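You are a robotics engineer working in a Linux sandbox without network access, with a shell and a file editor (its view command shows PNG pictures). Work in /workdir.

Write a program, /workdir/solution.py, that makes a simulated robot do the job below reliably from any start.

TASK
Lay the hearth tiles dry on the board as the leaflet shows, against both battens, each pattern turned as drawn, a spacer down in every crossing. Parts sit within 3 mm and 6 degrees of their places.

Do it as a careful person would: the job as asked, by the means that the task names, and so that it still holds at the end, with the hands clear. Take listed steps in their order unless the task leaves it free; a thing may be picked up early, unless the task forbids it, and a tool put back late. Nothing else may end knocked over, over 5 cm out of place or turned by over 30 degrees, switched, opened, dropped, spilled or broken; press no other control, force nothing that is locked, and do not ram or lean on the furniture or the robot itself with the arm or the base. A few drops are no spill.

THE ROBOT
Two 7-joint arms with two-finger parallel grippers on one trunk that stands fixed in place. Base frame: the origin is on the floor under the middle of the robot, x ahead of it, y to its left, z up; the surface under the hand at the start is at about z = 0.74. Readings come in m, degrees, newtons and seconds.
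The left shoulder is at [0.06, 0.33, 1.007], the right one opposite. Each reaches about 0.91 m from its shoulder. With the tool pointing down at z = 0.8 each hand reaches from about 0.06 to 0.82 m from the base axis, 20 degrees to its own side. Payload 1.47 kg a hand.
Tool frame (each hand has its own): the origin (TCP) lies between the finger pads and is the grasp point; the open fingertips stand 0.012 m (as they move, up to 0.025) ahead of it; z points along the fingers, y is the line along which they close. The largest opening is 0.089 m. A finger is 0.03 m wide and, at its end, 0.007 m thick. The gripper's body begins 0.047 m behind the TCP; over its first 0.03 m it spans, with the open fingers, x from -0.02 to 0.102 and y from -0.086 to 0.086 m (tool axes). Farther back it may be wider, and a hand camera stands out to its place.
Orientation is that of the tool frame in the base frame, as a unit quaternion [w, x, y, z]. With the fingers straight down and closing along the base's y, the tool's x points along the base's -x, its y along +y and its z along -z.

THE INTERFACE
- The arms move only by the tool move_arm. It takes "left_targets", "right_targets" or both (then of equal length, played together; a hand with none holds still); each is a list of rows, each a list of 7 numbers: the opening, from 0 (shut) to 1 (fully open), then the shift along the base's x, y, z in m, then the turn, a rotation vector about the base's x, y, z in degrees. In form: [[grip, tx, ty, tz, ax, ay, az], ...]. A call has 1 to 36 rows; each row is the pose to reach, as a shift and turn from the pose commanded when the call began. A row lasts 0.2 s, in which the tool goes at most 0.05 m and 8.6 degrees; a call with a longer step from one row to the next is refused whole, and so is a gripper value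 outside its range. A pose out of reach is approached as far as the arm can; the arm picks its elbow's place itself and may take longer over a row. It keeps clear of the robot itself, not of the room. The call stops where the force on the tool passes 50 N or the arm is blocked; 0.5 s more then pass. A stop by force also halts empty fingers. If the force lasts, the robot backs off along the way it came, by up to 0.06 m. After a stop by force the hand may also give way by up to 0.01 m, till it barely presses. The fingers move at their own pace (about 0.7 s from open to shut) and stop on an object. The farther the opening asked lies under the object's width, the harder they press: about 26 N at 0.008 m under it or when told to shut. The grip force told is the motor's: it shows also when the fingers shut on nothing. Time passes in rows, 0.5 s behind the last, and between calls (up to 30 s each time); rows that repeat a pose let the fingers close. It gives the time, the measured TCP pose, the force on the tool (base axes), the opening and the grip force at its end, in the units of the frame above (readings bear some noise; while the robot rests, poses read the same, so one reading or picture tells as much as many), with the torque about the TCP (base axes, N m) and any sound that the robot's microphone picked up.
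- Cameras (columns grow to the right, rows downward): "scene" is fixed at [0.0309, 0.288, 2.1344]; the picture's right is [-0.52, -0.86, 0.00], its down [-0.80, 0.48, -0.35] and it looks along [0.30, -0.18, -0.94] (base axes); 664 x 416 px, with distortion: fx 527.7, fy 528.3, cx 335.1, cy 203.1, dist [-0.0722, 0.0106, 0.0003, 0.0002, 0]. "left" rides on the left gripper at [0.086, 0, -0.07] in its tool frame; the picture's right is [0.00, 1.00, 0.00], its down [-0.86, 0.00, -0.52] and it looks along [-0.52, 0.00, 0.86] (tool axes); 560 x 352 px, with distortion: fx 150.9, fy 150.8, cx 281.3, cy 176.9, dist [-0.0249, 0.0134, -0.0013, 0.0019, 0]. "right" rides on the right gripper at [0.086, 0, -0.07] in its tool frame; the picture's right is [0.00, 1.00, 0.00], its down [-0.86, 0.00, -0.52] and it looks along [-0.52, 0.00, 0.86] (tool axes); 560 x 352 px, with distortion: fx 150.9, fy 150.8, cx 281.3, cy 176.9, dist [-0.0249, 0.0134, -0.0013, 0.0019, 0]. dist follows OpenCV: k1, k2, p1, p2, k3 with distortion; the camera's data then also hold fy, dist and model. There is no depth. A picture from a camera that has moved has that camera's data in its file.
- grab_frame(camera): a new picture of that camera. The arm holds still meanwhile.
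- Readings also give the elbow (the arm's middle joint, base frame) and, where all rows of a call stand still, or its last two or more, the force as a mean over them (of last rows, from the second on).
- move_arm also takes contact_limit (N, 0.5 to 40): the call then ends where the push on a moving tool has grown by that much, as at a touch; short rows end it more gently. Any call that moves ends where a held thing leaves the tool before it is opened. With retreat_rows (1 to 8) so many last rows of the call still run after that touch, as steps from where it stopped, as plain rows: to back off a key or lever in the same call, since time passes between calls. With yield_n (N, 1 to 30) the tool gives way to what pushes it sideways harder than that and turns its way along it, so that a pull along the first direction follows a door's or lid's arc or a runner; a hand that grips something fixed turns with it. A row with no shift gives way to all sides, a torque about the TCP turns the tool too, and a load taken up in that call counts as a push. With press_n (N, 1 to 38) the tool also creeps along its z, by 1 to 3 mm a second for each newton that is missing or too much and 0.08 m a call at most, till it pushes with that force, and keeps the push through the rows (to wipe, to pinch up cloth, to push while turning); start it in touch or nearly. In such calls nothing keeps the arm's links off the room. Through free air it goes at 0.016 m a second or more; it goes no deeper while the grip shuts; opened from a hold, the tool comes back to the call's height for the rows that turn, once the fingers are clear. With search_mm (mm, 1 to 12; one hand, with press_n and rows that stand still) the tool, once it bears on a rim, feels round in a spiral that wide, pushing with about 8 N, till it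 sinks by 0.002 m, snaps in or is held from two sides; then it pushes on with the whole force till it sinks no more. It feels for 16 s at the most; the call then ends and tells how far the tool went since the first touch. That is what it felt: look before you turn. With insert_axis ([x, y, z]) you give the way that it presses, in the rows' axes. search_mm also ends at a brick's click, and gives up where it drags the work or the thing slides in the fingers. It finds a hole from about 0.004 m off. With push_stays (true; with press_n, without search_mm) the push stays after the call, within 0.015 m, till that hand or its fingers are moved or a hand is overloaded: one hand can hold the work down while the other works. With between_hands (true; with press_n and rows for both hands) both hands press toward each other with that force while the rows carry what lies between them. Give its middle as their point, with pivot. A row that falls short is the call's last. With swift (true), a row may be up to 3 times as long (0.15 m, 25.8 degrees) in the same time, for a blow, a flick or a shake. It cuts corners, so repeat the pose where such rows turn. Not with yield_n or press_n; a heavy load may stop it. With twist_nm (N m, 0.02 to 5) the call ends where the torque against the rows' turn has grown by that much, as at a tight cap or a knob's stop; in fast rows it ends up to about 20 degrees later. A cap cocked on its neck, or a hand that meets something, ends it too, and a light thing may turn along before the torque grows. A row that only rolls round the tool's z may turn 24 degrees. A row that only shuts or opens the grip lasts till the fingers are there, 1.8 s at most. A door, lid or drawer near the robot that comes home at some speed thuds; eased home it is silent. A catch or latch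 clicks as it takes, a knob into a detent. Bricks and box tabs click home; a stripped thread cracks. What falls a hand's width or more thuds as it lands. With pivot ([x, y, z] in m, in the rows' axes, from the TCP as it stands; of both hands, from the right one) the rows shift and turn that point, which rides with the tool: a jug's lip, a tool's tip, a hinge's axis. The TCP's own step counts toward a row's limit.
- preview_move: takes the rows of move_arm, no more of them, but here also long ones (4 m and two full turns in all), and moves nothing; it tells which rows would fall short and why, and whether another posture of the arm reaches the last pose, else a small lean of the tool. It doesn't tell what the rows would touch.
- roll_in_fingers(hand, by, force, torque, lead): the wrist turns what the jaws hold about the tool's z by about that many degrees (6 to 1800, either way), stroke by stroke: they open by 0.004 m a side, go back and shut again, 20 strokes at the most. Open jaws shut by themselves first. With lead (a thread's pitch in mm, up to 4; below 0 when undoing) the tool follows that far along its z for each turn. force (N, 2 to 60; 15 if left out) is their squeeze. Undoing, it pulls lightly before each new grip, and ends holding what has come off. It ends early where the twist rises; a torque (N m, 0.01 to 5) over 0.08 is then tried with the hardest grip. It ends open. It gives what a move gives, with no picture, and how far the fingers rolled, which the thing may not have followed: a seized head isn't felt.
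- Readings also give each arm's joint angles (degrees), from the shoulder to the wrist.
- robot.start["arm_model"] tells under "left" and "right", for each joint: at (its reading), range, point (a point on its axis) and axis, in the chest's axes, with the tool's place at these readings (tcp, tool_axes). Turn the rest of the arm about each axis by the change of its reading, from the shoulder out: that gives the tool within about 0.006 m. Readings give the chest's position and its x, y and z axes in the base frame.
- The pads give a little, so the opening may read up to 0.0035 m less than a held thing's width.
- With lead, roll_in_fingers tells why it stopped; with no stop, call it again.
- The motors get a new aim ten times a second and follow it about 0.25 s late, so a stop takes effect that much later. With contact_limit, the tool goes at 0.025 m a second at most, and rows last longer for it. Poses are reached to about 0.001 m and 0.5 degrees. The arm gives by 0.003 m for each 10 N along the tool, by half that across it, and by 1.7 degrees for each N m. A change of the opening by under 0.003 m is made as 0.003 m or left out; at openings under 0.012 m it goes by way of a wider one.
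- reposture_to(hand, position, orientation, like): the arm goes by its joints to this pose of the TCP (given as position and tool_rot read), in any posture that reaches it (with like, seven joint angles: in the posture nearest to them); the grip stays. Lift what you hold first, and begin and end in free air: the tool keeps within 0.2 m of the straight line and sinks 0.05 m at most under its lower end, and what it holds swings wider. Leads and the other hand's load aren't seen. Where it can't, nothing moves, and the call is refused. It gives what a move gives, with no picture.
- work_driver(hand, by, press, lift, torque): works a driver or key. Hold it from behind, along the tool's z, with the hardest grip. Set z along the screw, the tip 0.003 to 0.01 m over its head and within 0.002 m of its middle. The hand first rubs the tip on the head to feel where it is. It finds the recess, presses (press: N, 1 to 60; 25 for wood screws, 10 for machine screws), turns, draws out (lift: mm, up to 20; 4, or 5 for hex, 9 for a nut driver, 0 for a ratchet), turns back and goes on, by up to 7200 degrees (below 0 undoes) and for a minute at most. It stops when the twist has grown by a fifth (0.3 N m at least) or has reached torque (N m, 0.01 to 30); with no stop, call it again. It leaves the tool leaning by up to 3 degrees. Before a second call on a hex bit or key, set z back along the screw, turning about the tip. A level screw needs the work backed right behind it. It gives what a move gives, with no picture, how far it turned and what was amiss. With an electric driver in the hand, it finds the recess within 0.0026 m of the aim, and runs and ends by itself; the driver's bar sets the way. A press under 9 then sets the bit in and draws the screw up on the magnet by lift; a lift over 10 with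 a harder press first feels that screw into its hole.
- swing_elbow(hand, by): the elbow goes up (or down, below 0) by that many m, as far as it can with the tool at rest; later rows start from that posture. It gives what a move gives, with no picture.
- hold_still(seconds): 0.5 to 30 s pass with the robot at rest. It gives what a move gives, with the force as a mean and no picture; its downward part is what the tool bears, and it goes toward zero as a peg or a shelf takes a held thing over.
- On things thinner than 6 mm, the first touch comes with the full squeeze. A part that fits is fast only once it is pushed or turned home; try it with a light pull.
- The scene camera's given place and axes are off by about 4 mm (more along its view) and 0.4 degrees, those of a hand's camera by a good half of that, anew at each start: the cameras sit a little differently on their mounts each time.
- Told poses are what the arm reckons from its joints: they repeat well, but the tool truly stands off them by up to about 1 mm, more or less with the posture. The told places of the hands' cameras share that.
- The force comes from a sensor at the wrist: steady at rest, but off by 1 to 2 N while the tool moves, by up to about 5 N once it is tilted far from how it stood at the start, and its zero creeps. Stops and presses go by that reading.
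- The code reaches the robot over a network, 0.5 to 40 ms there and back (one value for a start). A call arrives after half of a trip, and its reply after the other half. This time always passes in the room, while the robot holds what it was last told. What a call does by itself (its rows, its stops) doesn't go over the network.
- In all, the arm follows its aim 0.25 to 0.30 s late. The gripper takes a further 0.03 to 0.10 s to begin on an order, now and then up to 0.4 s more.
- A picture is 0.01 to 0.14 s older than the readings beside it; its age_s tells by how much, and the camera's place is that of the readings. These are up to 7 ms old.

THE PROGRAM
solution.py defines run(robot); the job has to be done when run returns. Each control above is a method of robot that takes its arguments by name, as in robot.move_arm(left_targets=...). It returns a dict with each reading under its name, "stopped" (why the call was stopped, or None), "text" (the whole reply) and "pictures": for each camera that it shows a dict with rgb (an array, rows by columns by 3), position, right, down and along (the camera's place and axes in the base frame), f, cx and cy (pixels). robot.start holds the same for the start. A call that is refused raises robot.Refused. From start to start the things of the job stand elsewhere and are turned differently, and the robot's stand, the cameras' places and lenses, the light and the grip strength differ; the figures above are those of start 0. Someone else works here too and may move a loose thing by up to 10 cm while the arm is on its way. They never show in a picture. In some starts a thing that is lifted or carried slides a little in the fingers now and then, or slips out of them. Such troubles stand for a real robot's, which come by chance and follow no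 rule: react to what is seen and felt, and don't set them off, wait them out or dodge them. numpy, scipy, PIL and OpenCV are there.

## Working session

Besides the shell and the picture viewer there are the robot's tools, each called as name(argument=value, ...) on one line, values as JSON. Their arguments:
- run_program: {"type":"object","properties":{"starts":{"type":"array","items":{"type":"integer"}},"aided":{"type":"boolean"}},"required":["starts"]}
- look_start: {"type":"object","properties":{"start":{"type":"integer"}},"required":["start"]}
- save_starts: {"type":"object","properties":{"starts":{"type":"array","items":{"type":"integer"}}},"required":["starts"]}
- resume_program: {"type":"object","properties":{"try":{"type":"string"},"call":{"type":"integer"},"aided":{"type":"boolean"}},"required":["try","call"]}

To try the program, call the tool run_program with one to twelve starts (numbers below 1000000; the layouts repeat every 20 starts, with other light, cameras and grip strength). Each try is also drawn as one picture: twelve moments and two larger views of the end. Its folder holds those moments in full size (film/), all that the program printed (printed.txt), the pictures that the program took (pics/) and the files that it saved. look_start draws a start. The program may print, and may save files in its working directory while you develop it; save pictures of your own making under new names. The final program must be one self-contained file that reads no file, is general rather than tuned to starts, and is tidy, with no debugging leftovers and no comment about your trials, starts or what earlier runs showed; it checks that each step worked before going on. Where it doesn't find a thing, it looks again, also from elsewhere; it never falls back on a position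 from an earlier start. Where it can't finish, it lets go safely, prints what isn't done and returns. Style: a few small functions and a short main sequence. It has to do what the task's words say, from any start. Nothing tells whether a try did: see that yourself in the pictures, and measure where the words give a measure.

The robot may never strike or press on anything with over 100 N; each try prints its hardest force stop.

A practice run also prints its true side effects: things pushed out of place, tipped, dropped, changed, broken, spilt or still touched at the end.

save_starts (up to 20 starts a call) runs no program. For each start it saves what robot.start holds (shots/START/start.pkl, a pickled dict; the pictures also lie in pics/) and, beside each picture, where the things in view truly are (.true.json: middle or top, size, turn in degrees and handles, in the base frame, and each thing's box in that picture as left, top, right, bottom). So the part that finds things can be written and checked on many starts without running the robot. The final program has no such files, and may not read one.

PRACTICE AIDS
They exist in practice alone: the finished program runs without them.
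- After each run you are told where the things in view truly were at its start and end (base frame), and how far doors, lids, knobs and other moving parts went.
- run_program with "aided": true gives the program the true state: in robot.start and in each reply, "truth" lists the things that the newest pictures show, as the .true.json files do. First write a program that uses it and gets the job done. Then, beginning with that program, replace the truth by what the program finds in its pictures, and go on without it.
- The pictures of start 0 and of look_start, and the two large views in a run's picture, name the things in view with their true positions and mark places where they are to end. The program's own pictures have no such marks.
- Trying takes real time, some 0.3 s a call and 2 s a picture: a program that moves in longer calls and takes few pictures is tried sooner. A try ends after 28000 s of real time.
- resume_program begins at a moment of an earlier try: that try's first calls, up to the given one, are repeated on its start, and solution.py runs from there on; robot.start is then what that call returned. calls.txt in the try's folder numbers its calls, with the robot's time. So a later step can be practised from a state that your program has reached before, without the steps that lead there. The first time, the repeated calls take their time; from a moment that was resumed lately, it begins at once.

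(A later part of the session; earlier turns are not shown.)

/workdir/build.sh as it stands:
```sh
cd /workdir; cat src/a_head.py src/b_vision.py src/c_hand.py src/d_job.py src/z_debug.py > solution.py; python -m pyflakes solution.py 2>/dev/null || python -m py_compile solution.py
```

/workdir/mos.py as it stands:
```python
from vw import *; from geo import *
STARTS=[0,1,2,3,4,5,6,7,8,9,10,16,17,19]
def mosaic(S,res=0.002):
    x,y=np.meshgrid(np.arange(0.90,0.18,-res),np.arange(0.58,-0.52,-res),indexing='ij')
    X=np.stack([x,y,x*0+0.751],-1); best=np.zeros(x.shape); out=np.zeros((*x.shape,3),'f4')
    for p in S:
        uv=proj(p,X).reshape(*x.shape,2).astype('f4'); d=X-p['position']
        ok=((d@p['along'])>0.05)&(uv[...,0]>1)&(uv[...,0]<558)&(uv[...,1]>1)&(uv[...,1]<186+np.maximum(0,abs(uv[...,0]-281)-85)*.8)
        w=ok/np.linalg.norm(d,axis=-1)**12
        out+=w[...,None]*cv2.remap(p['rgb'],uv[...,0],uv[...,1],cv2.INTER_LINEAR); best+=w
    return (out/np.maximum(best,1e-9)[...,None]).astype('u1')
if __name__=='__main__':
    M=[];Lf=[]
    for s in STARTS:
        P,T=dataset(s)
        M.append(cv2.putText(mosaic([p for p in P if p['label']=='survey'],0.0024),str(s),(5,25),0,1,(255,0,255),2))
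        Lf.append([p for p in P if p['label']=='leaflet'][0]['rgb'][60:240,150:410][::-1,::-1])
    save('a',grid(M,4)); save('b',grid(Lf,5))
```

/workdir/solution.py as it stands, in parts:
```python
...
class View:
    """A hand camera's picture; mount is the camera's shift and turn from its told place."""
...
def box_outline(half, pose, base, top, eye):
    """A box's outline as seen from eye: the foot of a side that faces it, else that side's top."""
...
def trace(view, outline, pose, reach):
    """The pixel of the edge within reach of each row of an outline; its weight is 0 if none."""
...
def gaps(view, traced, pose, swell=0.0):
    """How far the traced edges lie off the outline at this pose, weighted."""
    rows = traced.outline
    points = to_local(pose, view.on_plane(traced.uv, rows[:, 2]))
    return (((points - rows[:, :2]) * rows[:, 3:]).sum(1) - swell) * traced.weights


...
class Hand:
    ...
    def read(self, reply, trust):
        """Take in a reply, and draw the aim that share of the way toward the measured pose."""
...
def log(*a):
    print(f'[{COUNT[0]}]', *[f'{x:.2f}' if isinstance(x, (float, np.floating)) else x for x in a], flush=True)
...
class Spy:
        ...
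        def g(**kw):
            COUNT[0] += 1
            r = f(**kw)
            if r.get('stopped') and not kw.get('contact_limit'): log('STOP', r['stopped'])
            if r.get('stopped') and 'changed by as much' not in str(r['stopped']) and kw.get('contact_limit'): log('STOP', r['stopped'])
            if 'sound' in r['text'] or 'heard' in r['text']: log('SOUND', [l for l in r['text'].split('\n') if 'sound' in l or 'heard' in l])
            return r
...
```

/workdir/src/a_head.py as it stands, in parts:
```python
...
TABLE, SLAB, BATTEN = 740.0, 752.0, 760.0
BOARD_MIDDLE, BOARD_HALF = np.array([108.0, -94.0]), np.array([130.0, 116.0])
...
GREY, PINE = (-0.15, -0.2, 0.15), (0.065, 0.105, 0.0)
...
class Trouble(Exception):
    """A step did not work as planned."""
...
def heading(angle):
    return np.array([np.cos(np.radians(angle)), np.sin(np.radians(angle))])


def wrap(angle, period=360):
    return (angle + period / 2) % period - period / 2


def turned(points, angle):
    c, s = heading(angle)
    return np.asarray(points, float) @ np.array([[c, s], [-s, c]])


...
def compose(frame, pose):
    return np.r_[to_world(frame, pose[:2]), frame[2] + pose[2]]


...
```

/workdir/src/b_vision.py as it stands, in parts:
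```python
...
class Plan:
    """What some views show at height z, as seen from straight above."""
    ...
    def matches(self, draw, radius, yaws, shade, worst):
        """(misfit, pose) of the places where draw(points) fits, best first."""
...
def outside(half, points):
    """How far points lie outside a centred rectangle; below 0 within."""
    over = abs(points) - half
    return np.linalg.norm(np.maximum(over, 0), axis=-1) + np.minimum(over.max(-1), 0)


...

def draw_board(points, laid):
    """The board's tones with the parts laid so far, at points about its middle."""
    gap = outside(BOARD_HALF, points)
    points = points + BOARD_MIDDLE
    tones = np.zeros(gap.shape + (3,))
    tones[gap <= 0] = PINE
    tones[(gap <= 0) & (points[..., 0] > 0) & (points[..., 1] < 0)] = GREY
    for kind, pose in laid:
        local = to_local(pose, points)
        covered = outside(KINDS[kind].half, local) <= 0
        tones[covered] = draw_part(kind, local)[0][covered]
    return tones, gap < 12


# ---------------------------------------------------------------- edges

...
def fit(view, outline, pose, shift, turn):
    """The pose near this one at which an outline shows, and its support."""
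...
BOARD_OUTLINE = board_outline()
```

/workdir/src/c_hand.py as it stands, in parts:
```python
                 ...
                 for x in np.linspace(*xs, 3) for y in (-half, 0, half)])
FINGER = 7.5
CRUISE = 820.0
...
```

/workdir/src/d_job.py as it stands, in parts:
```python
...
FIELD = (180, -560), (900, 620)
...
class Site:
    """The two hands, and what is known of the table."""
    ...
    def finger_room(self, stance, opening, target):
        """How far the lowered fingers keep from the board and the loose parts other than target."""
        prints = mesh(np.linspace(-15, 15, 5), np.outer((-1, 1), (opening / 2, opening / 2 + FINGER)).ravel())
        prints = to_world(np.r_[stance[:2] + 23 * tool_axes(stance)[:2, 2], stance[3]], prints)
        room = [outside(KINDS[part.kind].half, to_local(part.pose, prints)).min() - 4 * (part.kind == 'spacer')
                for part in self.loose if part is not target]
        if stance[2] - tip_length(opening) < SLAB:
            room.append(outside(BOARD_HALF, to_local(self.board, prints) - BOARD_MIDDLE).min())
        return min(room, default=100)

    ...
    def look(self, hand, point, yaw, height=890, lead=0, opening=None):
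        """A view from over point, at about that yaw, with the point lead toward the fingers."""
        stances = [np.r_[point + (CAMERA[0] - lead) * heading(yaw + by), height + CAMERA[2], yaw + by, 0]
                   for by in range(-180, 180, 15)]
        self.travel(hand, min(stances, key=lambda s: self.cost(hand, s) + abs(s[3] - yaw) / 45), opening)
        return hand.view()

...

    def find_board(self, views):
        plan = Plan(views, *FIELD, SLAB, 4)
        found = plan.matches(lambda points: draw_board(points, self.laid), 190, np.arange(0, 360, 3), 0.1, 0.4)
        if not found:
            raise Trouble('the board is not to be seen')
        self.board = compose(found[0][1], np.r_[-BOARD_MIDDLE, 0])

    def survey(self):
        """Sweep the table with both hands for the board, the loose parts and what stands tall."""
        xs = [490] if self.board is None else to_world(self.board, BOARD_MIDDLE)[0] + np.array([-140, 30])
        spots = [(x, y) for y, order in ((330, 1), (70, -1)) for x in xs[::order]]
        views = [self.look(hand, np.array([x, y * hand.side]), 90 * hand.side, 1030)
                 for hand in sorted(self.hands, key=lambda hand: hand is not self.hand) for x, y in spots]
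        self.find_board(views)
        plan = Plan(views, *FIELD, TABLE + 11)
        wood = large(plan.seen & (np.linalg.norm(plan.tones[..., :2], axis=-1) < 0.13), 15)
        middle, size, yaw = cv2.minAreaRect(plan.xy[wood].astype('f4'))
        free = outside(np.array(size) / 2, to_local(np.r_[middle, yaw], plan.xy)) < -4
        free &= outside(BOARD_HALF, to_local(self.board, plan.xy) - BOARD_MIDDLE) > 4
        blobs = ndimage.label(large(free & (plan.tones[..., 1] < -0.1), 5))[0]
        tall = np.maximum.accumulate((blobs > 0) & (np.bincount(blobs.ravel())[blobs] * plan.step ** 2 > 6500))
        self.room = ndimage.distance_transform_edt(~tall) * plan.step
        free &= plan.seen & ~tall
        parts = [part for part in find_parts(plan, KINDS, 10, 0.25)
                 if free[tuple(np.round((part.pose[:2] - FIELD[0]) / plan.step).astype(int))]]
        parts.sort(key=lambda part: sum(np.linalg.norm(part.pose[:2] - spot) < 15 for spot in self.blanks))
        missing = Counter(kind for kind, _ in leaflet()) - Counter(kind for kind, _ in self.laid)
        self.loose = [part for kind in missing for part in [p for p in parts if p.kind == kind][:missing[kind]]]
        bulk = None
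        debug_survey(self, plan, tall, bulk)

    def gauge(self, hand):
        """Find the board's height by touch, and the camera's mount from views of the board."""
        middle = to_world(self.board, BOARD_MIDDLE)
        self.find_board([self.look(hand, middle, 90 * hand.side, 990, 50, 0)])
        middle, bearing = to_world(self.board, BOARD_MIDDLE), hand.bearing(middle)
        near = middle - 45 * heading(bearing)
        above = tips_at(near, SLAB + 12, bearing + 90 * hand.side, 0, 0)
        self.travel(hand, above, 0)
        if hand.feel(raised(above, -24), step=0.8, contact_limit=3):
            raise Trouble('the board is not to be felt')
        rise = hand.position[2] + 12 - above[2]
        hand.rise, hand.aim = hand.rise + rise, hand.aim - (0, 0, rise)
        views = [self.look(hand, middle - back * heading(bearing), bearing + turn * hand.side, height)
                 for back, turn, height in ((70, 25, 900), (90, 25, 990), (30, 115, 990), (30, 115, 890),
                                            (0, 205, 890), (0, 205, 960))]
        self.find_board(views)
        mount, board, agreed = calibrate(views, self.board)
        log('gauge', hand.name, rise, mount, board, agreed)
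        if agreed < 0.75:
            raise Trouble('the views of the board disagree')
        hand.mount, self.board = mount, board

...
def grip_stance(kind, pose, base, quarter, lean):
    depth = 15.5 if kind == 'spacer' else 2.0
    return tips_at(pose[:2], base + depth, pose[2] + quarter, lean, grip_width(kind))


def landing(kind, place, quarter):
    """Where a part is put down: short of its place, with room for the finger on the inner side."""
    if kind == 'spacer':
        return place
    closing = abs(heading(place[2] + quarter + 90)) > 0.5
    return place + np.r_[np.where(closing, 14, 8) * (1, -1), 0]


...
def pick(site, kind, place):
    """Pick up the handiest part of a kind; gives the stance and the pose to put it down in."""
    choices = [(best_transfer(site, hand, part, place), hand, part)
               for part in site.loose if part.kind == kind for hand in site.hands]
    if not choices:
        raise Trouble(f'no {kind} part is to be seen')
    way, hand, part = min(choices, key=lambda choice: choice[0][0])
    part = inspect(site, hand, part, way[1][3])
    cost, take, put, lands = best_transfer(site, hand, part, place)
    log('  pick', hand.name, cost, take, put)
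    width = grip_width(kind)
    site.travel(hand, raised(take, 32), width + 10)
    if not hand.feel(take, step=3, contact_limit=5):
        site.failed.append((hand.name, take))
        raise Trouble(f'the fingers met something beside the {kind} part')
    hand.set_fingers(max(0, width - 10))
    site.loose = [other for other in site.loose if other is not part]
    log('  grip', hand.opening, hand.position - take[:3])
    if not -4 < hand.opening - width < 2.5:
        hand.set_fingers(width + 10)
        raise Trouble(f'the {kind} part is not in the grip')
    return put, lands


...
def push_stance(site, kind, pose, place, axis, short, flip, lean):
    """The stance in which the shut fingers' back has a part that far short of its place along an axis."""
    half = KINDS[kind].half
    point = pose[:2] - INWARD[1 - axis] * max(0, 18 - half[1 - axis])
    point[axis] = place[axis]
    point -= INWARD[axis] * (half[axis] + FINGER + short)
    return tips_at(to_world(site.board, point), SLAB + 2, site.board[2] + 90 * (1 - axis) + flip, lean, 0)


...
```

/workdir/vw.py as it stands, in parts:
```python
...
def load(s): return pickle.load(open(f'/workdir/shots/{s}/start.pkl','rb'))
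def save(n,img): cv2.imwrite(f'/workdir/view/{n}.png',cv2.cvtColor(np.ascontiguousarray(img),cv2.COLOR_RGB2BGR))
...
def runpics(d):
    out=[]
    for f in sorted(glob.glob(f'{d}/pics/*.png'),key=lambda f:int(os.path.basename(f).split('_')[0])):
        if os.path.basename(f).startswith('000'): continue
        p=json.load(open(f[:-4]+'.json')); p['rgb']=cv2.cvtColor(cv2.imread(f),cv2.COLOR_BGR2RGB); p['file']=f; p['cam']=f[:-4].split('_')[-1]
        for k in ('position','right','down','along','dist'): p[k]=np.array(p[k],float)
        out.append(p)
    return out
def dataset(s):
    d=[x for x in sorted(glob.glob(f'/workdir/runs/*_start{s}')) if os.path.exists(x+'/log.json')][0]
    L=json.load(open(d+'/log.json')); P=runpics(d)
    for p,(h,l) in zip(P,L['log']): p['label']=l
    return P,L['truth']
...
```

```bash
cd /workdir && head -12 runs/011_start0/printed.txt | cut -c1-150
cat > tv8.py <<'EOF'
exec(open('/workdir/solution.py').read())
from vw import *
P=runpics('runs/011_start0')
import re
m=[l for l in open('runs/011_start0/printed.txt') if 'gauge' in l][-1]
mount=np.array(re.findall(r'\[([^\]]*)\]',m)[1].split(),float); rise=float(m.split()[3]); print(mount,rise)
v=View(P[-1],mount,rise); print(v.eye)
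for h in (11,12,13,14,15):
    pose=np.array([270.25,416.29,24.45]); o=box_outline((53.5,9),pose,740,740+h,v.eye)
    t=trace(v,o,pose,3); g=gaps(v,t,pose)/np.maximum(t.weights,1e-6)
    print(h,[ (tuple(n),round(float(np.median(g[(abs(o[:,3:]-n).sum(1)<.1)&(t.weights>0)])),2)) for n in ((1,0),(-1,0),(0,1),(0,-1))])
save('a',cv2.resize(P[-1]['rgb'][:200,140:420],None,fx=4,fy=4,interpolation=cv2.INTER_CUBIC))
EOF
python tv8.py
```

```text
[11] survey [574. 156. 270.] {'corner': 4, 'red': 4, 'star': 2, 'blue': 2, 'strip': 2, 'spacer': 6}
[27] gauge left 0.10 [ 1.06 -1.03  2.09  0.   -0.13 -0.59] [570.85 153.72 269.9 ] 0.96
[29]   inspect corner [523.19 350.2  335.09] [-2.81  0.2  -4.91] 0.79
[31] probe 16 tip above table -0.90 lateral 16.72
[34]   inspect corner [522.81 350.34 335.06] [-0.38  0.14 -0.03] 0.93
[36] probe 14 tip above table -1.00 lateral 13.64
[39]   inspect corner [522.97 350.31 335.2 ] [ 0.16 -0.03  0.15] 0.86
[41] probe 13 tip above table -1.10 lateral 12.49
[44]   inspect corner [523.45 350.2  334.99] [ 0.48 -0.11 -0.22] 0.89
[46] probe 12 tip above table 2.10 lateral 12.26
[49]   inspect corner [523.59 350.28 335.04] [0.14 0.09 0.05] 0.86
[51] probe 11 tip above table 2.20 lateral 11.00
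[ 1.06 -1.03  2.09  0.   -0.13 -0.59] 0.1
[270.64 388.79 888.38]
11 [((1, 0), 0.19), ((-1, 0), 0.19), ((0, 1), -0.06), ((0, -1), -0.09)]
12 [((1, 0), -0.28), ((-1, 0), -0.12), ((0, 1), -0.33), ((0, -1), -0.09)]
13 [((1, 0), -0.75), ((-1, 0), -0.44), ((0, 1), -0.6), ((0, -1), -0.09)]
14 [((1, 0), -1.24), ((-1, 0), -0.75), ((0, 1), -0.84), ((0, -1), -0.09)]
15 [((1, 0), -1.7), ((-1, 0), -1.07), ((0, 1), -1.1), ((0, -1), -0.09)]
```

View /workdir/view/a.png

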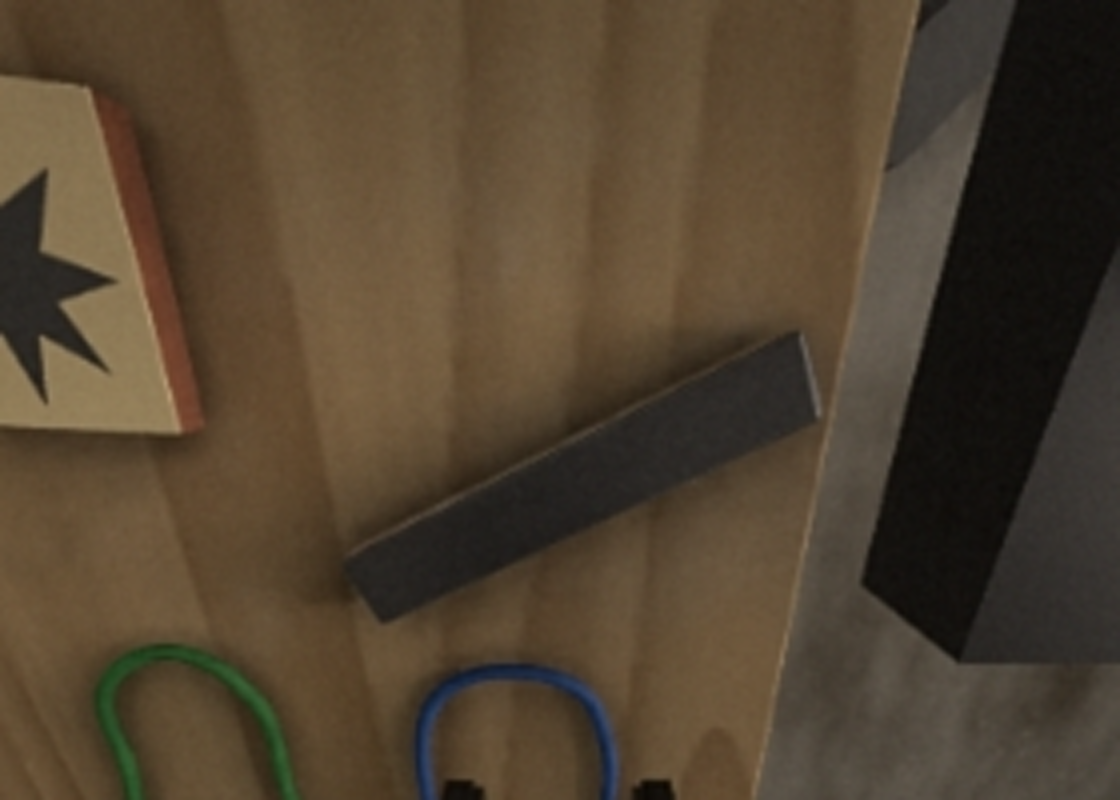

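```bash
cd /workdir && python - <<'EOF'
s=open('src/b_vision.py').read()
a=s.index('def draw_board('); b=s.index('# ---------------------------------------------------------------- edges')
s=s[:a]+'''def foreign(tones):
    """Whether tones are neither the table's wood nor the battens' pine."""
    chroma = tones[..., :2]
    return (np.linalg.norm(chroma, axis=-1) > 0.14) & (np.linalg.norm(chroma - PINE, axis=-1) > 0.14)


def board_marks(tones):
    """Tones reduced to what shows the board, bare or tiled: the battens' pine, and all that is no wood."""
    pine = (tones[..., :2] @ PINE / np.dot(PINE, PINE)).clip(0, 1) * ~foreign(tones)
    return np.dstack([0.4 * pine, 0 * pine, foreign(tones)]).astype('f4')


def draw_board(points):
    """The board's marks at points about its middle, and the mask of it with a rim of table."""
    gap = outside(BOARD_HALF, points)
    x, y = np.moveaxis(points + BOARD_MIDDLE, -1, 0)
    slab = (gap <= 0) & (x > 0) & (y < 0)
    return np.dstack([0.4 * (gap <= 0) * ~slab, 0 * gap, slab]), gap < 14


'''+s[b:]
open('src/b_vision.py','w').write(s)
h=open('src/a_head.py').read()
h=h.replace("GREY, PINE = (-0.15, -0.2, 0.17), (0.065, 0.105, 0.0)","GREY, PINE = (-0.15, -0.2, 0.17), (0.065, 0.105)")
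open('src/a_head.py','w').write(h)
s=open('src/c_hand.py').read()
s=s.replace("FINGER = 7.5","PAD, KNUCKLE = 6.45, 13.0  # a finger's thickness at its tip, and from 8 mm above that")
open('src/c_hand.py','w').write(s)
s=open('src/d_job.py').read()
a=s.index("    def find_board("); b=s.index("    def survey(")
s=s[:a]+'''    def find_board(self, views):
        plan = Plan(views, *FIELD, SLAB, 4)
        plan.tones = board_marks(plan.tones)
        found = plan.matches(draw_board, 190, np.arange(0, 360, 3), 1, 0.35)
        log('  find_board', [round(float(f[0]), 2) for f in found[:4]])
        if not found:
            raise Trouble('the board is not to be seen')
        middle = found[0][1]
        view = min(views, key=lambda view: np.linalg.norm(view.eye[:2] - middle[:2]))
        self.board = fit(view, BOARD_OUTLINE, compose(middle, np.r_[-BOARD_MIDDLE, 0]), 6, 2.5)[0]

'''+s[b:]
s=s.replace('''        views = [self.look(hand, middle - back * heading(bearing), bearing + turn * hand.side, height)
                 for back, turn, height in ((70, 25, 900), (90, 25, 990), (30, 115, 990), (30, 115, 890),
                                            (0, 205, 890), (0, 205, 960))]
''','''        views = [self.look(hand, middle + turned(offset, bearing), bearing + turn * hand.side, height)
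                 for *offset, turn, height in ((-70, -55, 25, 900), (-70, 55, 25, 990), (-20, 70, 115, 900),
                                               (-20, -70, 115, 990), (50, -45, 205, 900), (50, 45, 205, 970))]
''')
s=s.replace("(opening / 2, opening / 2 + FINGER)","(opening / 2, opening / 2 + KNUCKLE)").replace(" - 4 * (part.kind == 'spacer')"," + 3 * (part.kind != 'spacer')")
s=s.replace("depth = 15.5 if kind == 'spacer' else 2.0","depth = 15.5 if kind == 'spacer' else 3.5")
s=s.replace("np.where(closing, 14, 8)","np.where(closing, 16, 8)")
s=s.replace("(half[axis] + FINGER + short)","(half[axis] + PAD + short)").replace("SLAB + 2, site.board[2]","SLAB + 5, site.board[2]")
s=s.replace("""    log('  pick', hand.name, cost, take, put)
""","""    log('  pick', hand.name, cost, take, put)
    if cost > 60:
        raise Trouble(f'there is no safe way to move the {kind} part')
""")
open('src/d_job.py','w').write(s)
EOF
sh build.sh; cat > tv9.py <<'EOF'
exec(open('/workdir/solution.py').read())
from vw import *; import pickle
from mos import STARTS
class R: pass
for s in STARTS:
    P,T=dataset(s); r=R(); r.start=load(s); site=Site(r)
    for sel in ([p for p in P if p['label']=='survey'],[p for p in P if p['label']=='cal' and p['cam']=='left'][:1]):
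        site.find_board([View(p,np.zeros(6)) for p in sel]); c=compose(site.board,np.r_[BOARD_MIDDLE,0]); d=c-np.r_[np.array(T[0]['centre'][:2])*1000,T[0]['yaw']]; d[2]=wrap(d[2]); print(s,d)
P=runpics('runs/010_start0'); site.find_board([View(p,np.zeros(6)) for p in P[-9:-1]]); print(site.board)
EOF
python tv9.py | paste - - - - | cut -c1-200
```

```text
Traceback (most recent call last):
  File "/workdir/tv9.py", line 8, in <module>
    site.find_board([View(p,np.zeros(6)) for p in sel]); c=compose(site.board,np.r_[BOARD_MIDDLE,0]); d=c-np.r_[np.array(T[0]['centre'][:2])*1000,T[0]['yaw']]; d[2]=wrap(d[2]); print(s,d)
    ~~~~~~~~~~~~~~~^^^^^^^^^^^^^^^^^^^^^^^^^^^^^^^^^^^^
  File "<string>", line 552, in find_board
  File "<string>", line 198, in board_marks
ValueError: matmul: Input operand 1 has a mismatch in its core dimension 0, with gufunc signature (n?,k),(k,m?)->(n?,m?) (size 3 is different from 2)
```

```bash
cd /workdir && grep -n "PINE" src/*.py; cat src/a_head.py | sed -n 1,45p
```

```text
src/a_head.py:31:GREY, PINE = (-0.15, -0.2, 0.15), (0.065, 0.105, 0.0)
src/b_vision.py:117:    return (np.linalg.norm(chroma, axis=-1) > 0.14) & (np.linalg.norm(chroma - PINE, axis=-1) > 0.14)
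src/b_vision.py:122:    pine = (tones[..., :2] @ PINE / np.dot(PINE, PINE)).clip(0, 1) * ~foreign(tones)
"""Lay the hearth tiles, spacers and border strips on the layout board.

Lengths are in mm and angles in degrees. A pose is (x, y, yaw). The board's frame has its
origin in the inner corner of the battens, x along the long batten and y toward it.
"""
from collections import Counter, namedtuple

import cv2
import numpy as np
from scipy import ndimage, optimize
from scipy.spatial.transform import Rotation

TABLE, SLAB, BATTEN = 740.0, 752.0, 760.0
BOARD_MIDDLE, BOARD_HALF = np.array([108.0, -94.0]), np.array([130.0, 116.0])

# shade is the weight of brightness in matching a kind, worst the misfit that still counts as one.
Kind = namedtuple('Kind', 'half height symmetry shade worst')
KINDS = {
    'corner': Kind((26, 26), 11, 360, 0.2, 0.2),
    'red': Kind((26, 26), 11, 90, 0.2, 0.15),
    'star': Kind((26, 26), 11, 90, 0.5, 0.4),
    'blue': Kind((26, 26), 11, 360, 0.2, 0.15),
    'strip': Kind((53.5, 9), 11, 180, 0.1, 0.2),
    'spacer': Kind((11, 11), 26, 90, 0.5, 0.25),
}
KNOB = (6, 6)

# Log colour ratios (red/green, green/blue) and log brightness, less those of the table's wood.
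RED, BLACK, BLUE = (0.52, 0.0, -0.3), (-0.15, -0.29, -0.8), (-0.49, -0.62, -0.2)
BEIGE, GREEN, DARK_GREEN = (-0.055, 0.0, 0.4), (-0.83, 0.45, -0.1), (-0.83, 0.45, -0.75)
GREY, PINE = (-0.15, -0.2, 0.15), (0.065, 0.105, 0.0)
WOOD_OVER_WHITE = (0.145, 0.245, -0.5)  # the table's wood against the gripper's white body


class Trouble(Exception):
    """A step did not work as planned."""


# ---------------------------------------------------------------- plane geometry

def heading(angle):
    return np.array([np.cos(np.radians(angle)), np.sin(np.radians(angle))])


def wrap(angle, period=360):
```

```bash
cd /workdir && sed -i 's/^GREY, PINE = .*/GREY, PINE = (-0.15, -0.2, 0.17), (0.065, 0.105)/' src/a_head.py && sh build.sh && python tv9.py | paste - - - - | cut -c1-200; ls -la src; sed -n 1,150p src/d_job.py
```

```text
[0]   find_board [0.06, 0.14, 0.19, 0.27]	0 [ 0.1  -0.81  0.38]	[0]   find_board [0.06, 0.09]	0 [2.06 1.65 0.21]
[0]   find_board [0.04, 0.13, 0.26, 0.27]	1 [-2.46  0.59 -0.55]	[0]   find_board [0.07, 0.13, 0.33, 0.33]	1 [ 1.58 -0.46 -0.49]
[0]   find_board [0.06, 0.13, 0.26, 0.3]	2 [ 0.92 -3.41  0.45]	[0]   find_board [0.08, 0.13]	2 [ 1.24 -4.56  0.42]
[0]   find_board [0.06, 0.12]	3 [-1.5   2.47  0.38]	[0]   find_board [0.06, 0.1]	3 [ 2.05 -0.85  0.17]
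[0]   find_board [0.07, 0.13]	4 [ 2.62 -3.14 -0.16]	[0]   find_board [0.08, 0.1]	4 [ 1.77 -2.21 -0.02]
[0]   find_board [0.06, 0.17, 0.3, 0.31]	5 [-1.37 -2.16  0.19]	[0]   find_board [0.08, 0.11, 0.31]	5 [-0.95 -2.12  0.31]
[0]   find_board [0.07, 0.11, 0.24, 0.28]	6 [ 0.49 -5.43 -0.15]	[0]   find_board [0.09, 0.12]	6 [ 1.   -4.54 -0.37]
[0]   find_board [0.08, 0.16, 0.26, 0.29]	7 [-1.76 -1.25  0.06]	[0]   find_board [0.1, 0.15, 0.31]	7 [-1.8   5.45 -0.82]
[0]   find_board [0.06, 0.28, 0.3, 0.31]	8 [-0.7  -0.75 -0.21]	[0]   find_board [0.07, 0.13, 0.31]	8 [ 0.18  2.67 -0.41]
[0]   find_board [0.1, 0.16, 0.27, 0.29]	9 [-4.95 -1.47 -0.1 ]	[0]   find_board [0.09, 0.13]	9 [-1.95  0.33 -0.03]
[0]   find_board [0.08, 0.12, 0.33, 0.34]	10 [ 2.47  2.5  -0.46]	[0]   find_board [0.06, 0.09]	10 [ 2.02  0.42 -0.41]
[0]   find_board [0.06, 0.13, 0.2, 0.28]	16 [-0.18  0.26 -0.8 ]	[0]   find_board [0.08, 0.11]	16 [ 1.38  6.75 -0.83]
[0]   find_board [0.08, 0.12, 0.28, 0.33]	17 [-6.24 -2.24 -0.6 ]	[0]   find_board [0.09, 0.12]	17 [ 4.37 -1.57 -0.42]
[0]   find_board [0.15, 0.18, 0.27, 0.29]	19 [ 5.85 -1.7  -0.14]	[0]   find_board [0.06, 0.09]	19 [32.44  2.41 -0.25]
[0]   find_board [0.08, 0.16, 0.22, 0.24]	[573.71 154.12 270.29]		
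total 64
drwxr-xr-x 2 agent agent  4096 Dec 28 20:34 .
drwxr-xr-x 9 agent agent  4096 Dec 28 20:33 ..
-rw-r--r-- 1 agent agent  2445 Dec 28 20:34 a_head.py
-rw-r--r-- 1 agent agent 12459 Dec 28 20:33 b_vision.py
-rw-r--r-- 1 agent agent  5901 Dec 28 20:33 c_hand.py
-rw-r--r-- 1 agent agent 19560 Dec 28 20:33 d_job.py
-rw-r--r-- 1 agent agent  2330 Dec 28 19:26 hand0.py
-rw-r--r-- 1 agent agent  1534 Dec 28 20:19 z_debug.py


# ---------------------------------------------------------------- the work place

Part = namedtuple('Part', 'kind pose')
LEANS = (0, 6, -6, 12, -12, 20, -20)
FIELD = (180, -560), (900, 620)


def find_parts(plan, kinds, step, leeway=0.0):
    """The parts of these kinds that a plan shows, the surest first."""
    found = []
    for kind in kinds:
        shape = KINDS[kind]
        yaws = np.arange(0, shape.symmetry, step / 2 if kind == 'strip' else step)
        found += [(misfit, Part(kind, pose)) for misfit, pose in plan.matches(
            lambda points: draw_part(kind, points), np.hypot(*shape.half) + 8, yaws, shape.shade, shape.worst + leeway)]
    parts = []
    for _, part in sorted(found, key=lambda match: match[0]):
        if all(outside(KINDS[other.kind].half, to_local(other.pose, part.pose[:2])) > 8 for other in parts):
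            parts.append(part)
    return parts


def large(mask, width):
    """What is left of a mask where it is at least that many cells wide."""
    return cv2.morphologyEx(mask.astype('u1'), cv2.MORPH_OPEN, np.ones((width, width), 'u1')) > 0


class Site:
    """The two hands, and what is known of the table."""

    def __init__(self, robot):
        self.hands = [Hand(robot, 'right'), Hand(robot, 'left')]
        self.hand = self.hands[0]
        self.board, self.room = None, None
        self.loose, self.laid, self.failed, self.blanks = [], [], [], []

    # ---- getting about

    def headroom(self, stance):
        """How far the gripper keeps from the things that stand up or lean back, like the leaflet."""
        if self.room is None:
            return 100.0
        points = stance[:3] + HULL @ tool_axes(stance).T
        points[:, 0] -= 0.45 * (points[:, 2] - TABLE)
        return ndimage.map_coordinates(self.room, ((points[:, :2] - FIELD[0]) / 2).T, order=0, mode='nearest').min()

    def finger_room(self, stance, opening, target):
        """How far the lowered fingers keep from the board and the loose parts other than target."""
        prints = mesh(np.linspace(-15, 15, 5), np.outer((-1, 1), (opening / 2, opening / 2 + KNUCKLE)).ravel())
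        prints = to_world(np.r_[stance[:2] + 23 * tool_axes(stance)[:2, 2], stance[3]], prints)
        room = [outside(KINDS[part.kind].half, to_local(part.pose, prints)).min() + 3 * (part.kind != 'spacer')
                for part in self.loose if part is not target]
        if stance[2] - tip_length(opening) < SLAB:
            room.append(outside(BOARD_HALF, to_local(self.board, prints) - BOARD_MIDDLE).min())
        return min(room, default=100)

    def cost(self, hand, stance):
        setbacks = sum(name == hand.name and np.linalg.norm(old[:3] - stance[:3]) < 40
                       and abs(wrap(old[3] - stance[3])) < 40 for name, old in self.failed)
        return hand.strain(stance) + np.interp(self.headroom(stance), (0, 8, 35), (30, 5, 0)) + 6 * setbacks

    def travel(self, hand, goal, opening=None, height=CRUISE):
        """Rise, cross at that height, drawing back from tall things as needed, and come down to goal."""
        if hand is not self.hand:
            self.travel(self.hand, self.hand.home)
            self.hand = hand
        start = hand.stance
        ends = [raised(end, max(0, height - end[2])) for end in (start, goal)]

        def route(back):
            lane = max(start[0], goal[0]) - back
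            way = [ends[0], *(np.r_[min(end[0], lane), end[1:]] for end in ends), ends[1], goal]
            return [b for a, b in zip([start] + way, way) if abs(b - a).max() > 0.01] or [goal]

        def worst(back):
            return max(self.cost(hand, row) for row in hand.path(route(back), 40)) + back / 60

        way = route(min(range(0, 200, 40), key=worst))
        if start[2] < height - 1 and opening not in (None, hand.asked):
            hand.move(way.pop(0))
        hand.move(*way or [goal], opening=opening)

    def look(self, hand, point, yaw, height=890, lead=0, opening=None):
        """A view from over point, at about that yaw, with the point lead toward the fingers."""
        stances = [np.r_[point + (CAMERA[0] - lead) * heading(yaw + by), height + CAMERA[2], yaw + by, 0]
                   for by in range(-180, 180, 15)]
        self.travel(hand, min(stances, key=lambda s: self.cost(hand, s) + abs(s[3] - yaw) / 45), opening)
        return hand.view()

    # ---- finding things

    def find_board(self, views):
        plan = Plan(views, *FIELD, SLAB, 4)
        plan.tones = board_marks(plan.tones)
        found = plan.matches(draw_board, 190, np.arange(0, 360, 3), 1, 0.35)
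        log('  find_board', [round(float(f[0]), 2) for f in found[:4]])
        if not found:
            raise Trouble('the board is not to be seen')
        middle = found[0][1]
        view = min(views, key=lambda view: np.linalg.norm(view.eye[:2] - middle[:2]))
        self.board = fit(view, BOARD_OUTLINE, compose(middle, np.r_[-BOARD_MIDDLE, 0]), 6, 2.5)[0]

    def survey(self):
        """Sweep the table with both hands for the board, the loose parts and what stands tall."""
        xs = [490] if self.board is None else to_world(self.board, BOARD_MIDDLE)[0] + np.array([-140, 30])
        spots = [(x, y) for y, order in ((330, 1), (70, -1)) for x in xs[::order]]
        views = [self.look(hand, np.array([x, y * hand.side]), 90 * hand.side, 1030)
                 for hand in sorted(self.hands, key=lambda hand: hand is not self.hand) for x, y in spots]
        self.find_board(views)
        plan = Plan(views, *FIELD, TABLE + 11)
        wood = large(plan.seen & (np.linalg.norm(plan.tones[..., :2], axis=-1) < 0.13), 15)
        middle, size, yaw = cv2.minAreaRect(plan.xy[wood].astype('f4'))
        free = outside(np.array(size) / 2, to_local(np.r_[middle, yaw], plan.xy)) < -4
        free &= outside(BOARD_HALF, to_local(self.board, plan.xy) - BOARD_MIDDLE) > 4
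        blobs = ndimage.label(large(free & (plan.tones[..., 1] < -0.1), 5))[0]
        tall = np.maximum.accumulate((blobs > 0) & (np.bincount(blobs.ravel())[blobs] * plan.step ** 2 > 6500))
        self.room = ndimage.distance_transform_edt(~tall) * plan.step
        free &= plan.seen & ~tall
        parts = [part for part in find_parts(plan, KINDS, 10, 0.25)
                 if free[tuple(np.round((part.pose[:2] - FIELD[0]) / plan.step).astype(int))]]
        parts.sort(key=lambda part: sum(np.linalg.norm(part.pose[:2] - spot) < 15 for spot in self.blanks))
        missing = Counter(kind for kind, _ in leaflet()) - Counter(kind for kind, _ in self.laid)
        self.loose = [part for kind in missing for part in [p for p in parts if p.kind == kind][:missing[kind]]]
        bulk = None
        debug_survey(self, plan, tall, bulk)

    def gauge(self, hand):
        """Find the board's height by touch, and the camera's mount from views of the board."""
        middle = to_world(self.board, BOARD_MIDDLE)
        self.find_board([self.look(hand, middle, 90 * hand.side, 990, 50, 0)])
        middle, bearing = to_world(self.board, BOARD_MIDDLE), hand.bearing(middle)
        near = middle - 45 * heading(bearing)
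        above = tips_at(near, SLAB + 12, bearing + 90 * hand.side, 0, 0)
        self.travel(hand, above, 0)
        if hand.feel(raised(above, -24), step=0.8, contact_limit=3):
            raise Trouble('the board is not to be felt')
        rise = hand.position[2] + 12 - above[2]
        hand.rise, hand.aim = hand.rise + rise, hand.aim - (0, 0, rise)
        views = [self.look(hand, middle + turned(offset, bearing), bearing + turn * hand.side, height)
                 for *offset, turn, height in ((-70, -55, 25, 900), (-70, 55, 25, 990), (-20, 70, 115, 900),
                                               (-20, -70, 115, 990), (50, -45, 205, 900), (50, 45, 205, 970))]
        self.find_board(views)
        mount, board, agreed = calibrate(views, self.board)
        log('gauge', hand.name, rise, mount, board, agreed)
        if agreed < 0.75:
            raise Trouble('the views of the board disagree')
        hand.mount, self.board = mount, board
```

run_program(starts=[0])

```text
start 0: the program ran to its end; ended at 186 s after 104 calls; force stops 0; side effects: hearth tile0 is still touched; picture: runs/012_start0/film.png
truly, at the start (base frame, m): tile layout board middle [0.478, 0.046, 0.75], turned -90.0 degrees; black and red corner tile middle [0.523, 0.35, 0.745], turned -25.0 degrees; plain red tile middle [0.355, 0.251, 0.745], turned 1.0 degrees; plain red tile middle [0.357, -0.262, 0.745], turned 128.0 degrees; black and red corner tile middle [0.358, -0.132, 0.745], turned -82.0 degrees; beige star tile middle [0.586, -0.25, 0.745], turned -114.0 degrees; blue half rosette tile middle [0.566, 0.249, 0.745], turned -100.0 degrees; blue half rosette tile middle [0.458, -0.148, 0.745], turned -5.0 degrees; beige star tile middle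 [0.376, 0.376, 0.745], turned -93.0 degrees; black and red corner tile middle [0.446, 0.252, 0.745], turned -88.0 degrees; plain red tile middle [0.67, 0.333, 0.745], turned -31.0 degrees; plain red tile middle [0.482, -0.274, 0.745], turned -117.0 degrees; black and red corner tile middle [0.56, -0.167, 0.745], turned -2.0 degrees; green tile spacer middle [0.257, 0.23, 0.753], turned -125.0 degrees; green tile spacer middle [0.245, 0.181, 0.753], turned 20.0 degrees; green tile spacer middle [0.294, 0.109, 0.753], turned 68.0 degrees
truly, at the end (base frame, m): tile layout board middle [0.478, 0.046, 0.75], turned -90.0 degrees; black and red corner tile middle [0.53, 0.119, 0.77], turned -90.0 degrees; plain red tile middle [0.355, 0.251, 0.745], turned 1.0 degrees; plain red tile middle [0.357, -0.262, 0.745], turned 128.0 degrees; black and red corner tile middle [0.358, -0.132, 0.745], turned -82.0 degrees; beige star tile middle [0.586, -0.25, 0.745], turned -114.0 degrees; blue half rosette tile middle [0.566, 0.249, 0.745], turned -100.0 degrees; blue half rosette tile middle [0.458, -0.148, 0.745], turned -5.0 degrees; black and red corner tile middle [0.529, 0.119, 0.758], turned -89.0 degrees; plain red tile middle [0.67, 0.333, 0.745], turned -31.0 degrees; plain red tile middle [0.482, -0.274, 0.745], turned -117.0 degrees; black and red corner tile middle [0.56, -0.167, 0.745], turned -2.0 degrees; green tile spacer middle [0.257, 0.23, 0.753], turned -125.0 degrees; green tile spacer middle [0.245, 0.181, 0.753], turned 20.0 degrees; green tile spacer middle [0.294, 0.109, 0.753], turned 68.0 degrees; green tile spacer middle [0.309, 0.014, 0.753], turned -162.0 degrees
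[11]   find_board [0.06, 0.14, 0.18, 0.26]
[11] survey [573.84 153.86 270.29] {'corner': 4, 'red': 4, 'star': 2, 'blue': 2, 'strip': 2, 'spacer': 6}
[13]   find_board [0.08, 0.11]
[27]   find_board [0.06, 0.13]
[27] gauge left 0.20 [ 1.97 -1.11  1.99 -0.02 -0.18 -0.1 ] [570.23 154.85 270.38] 0.86
[30]   find_board [0.12, 0.18]
[44]   find_board [0.06, 0.14]
[44] gauge right 0.60 [-0.01 -0.11 -1.01  0.1   0.19 -0.03] [570.78 153.71 270.23] 0.75
[61]   find_board [0.07, 0.13, 0.16, 0.22]
[61] survey [570.71 153.73 270.34] {'corner': 4, 'red': 4, 'star': 2, 'blue': 2, 'strip': 2, 'spacer': 6}
[61] corner [ 26. -26.   0.]
[64]   inspect corner [445.58 251.75 272.18] [-0.42  1.75  2.18] 0.82
[64]   pick left 1.62 [445.58 251.75 766.8  272.18   0.  ] [528.91 119.48 778.8  270.34   0.  ]
[67]   grip 52.10 [-0.18  0.15  0.5 ]
[69]   pic held
[70]   down True [-0.11 -0.18  1.3 ] 52.10
[74]   board left [-0.28 -0.   -0.09] 1.00
[74]   seen [  0.56 -16.89   0.53] 0.61
[76] TROUBLE the left hand did not get through
[77]   pic trouble
[94]   find_board [0.08, 0.15, 0.16, 0.22]
[94] survey [570.39 153.87 270.41] {'corner': 3, 'red': 4, 'star': 2, 'blue': 2, 'strip': 2, 'spacer': 6}
[97]   inspect corner [522.77 349.92 335.52] [ 0.77 -0.08 -4.48] 0.86
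[97]   pick left 2.52 [522.77 349.92 766.8  515.52   0.  ] [528.63 119.57 778.8  450.41   0.  ]
[100]   grip 52.10 [-0.07 -0.02  0.3 ]
[102]   pic held
[103]   down True [ 0.77  0.23 12.1 ] 52.10
[103] TROUBLE the corner part did not come down on the board
[104]   pic trouble
```

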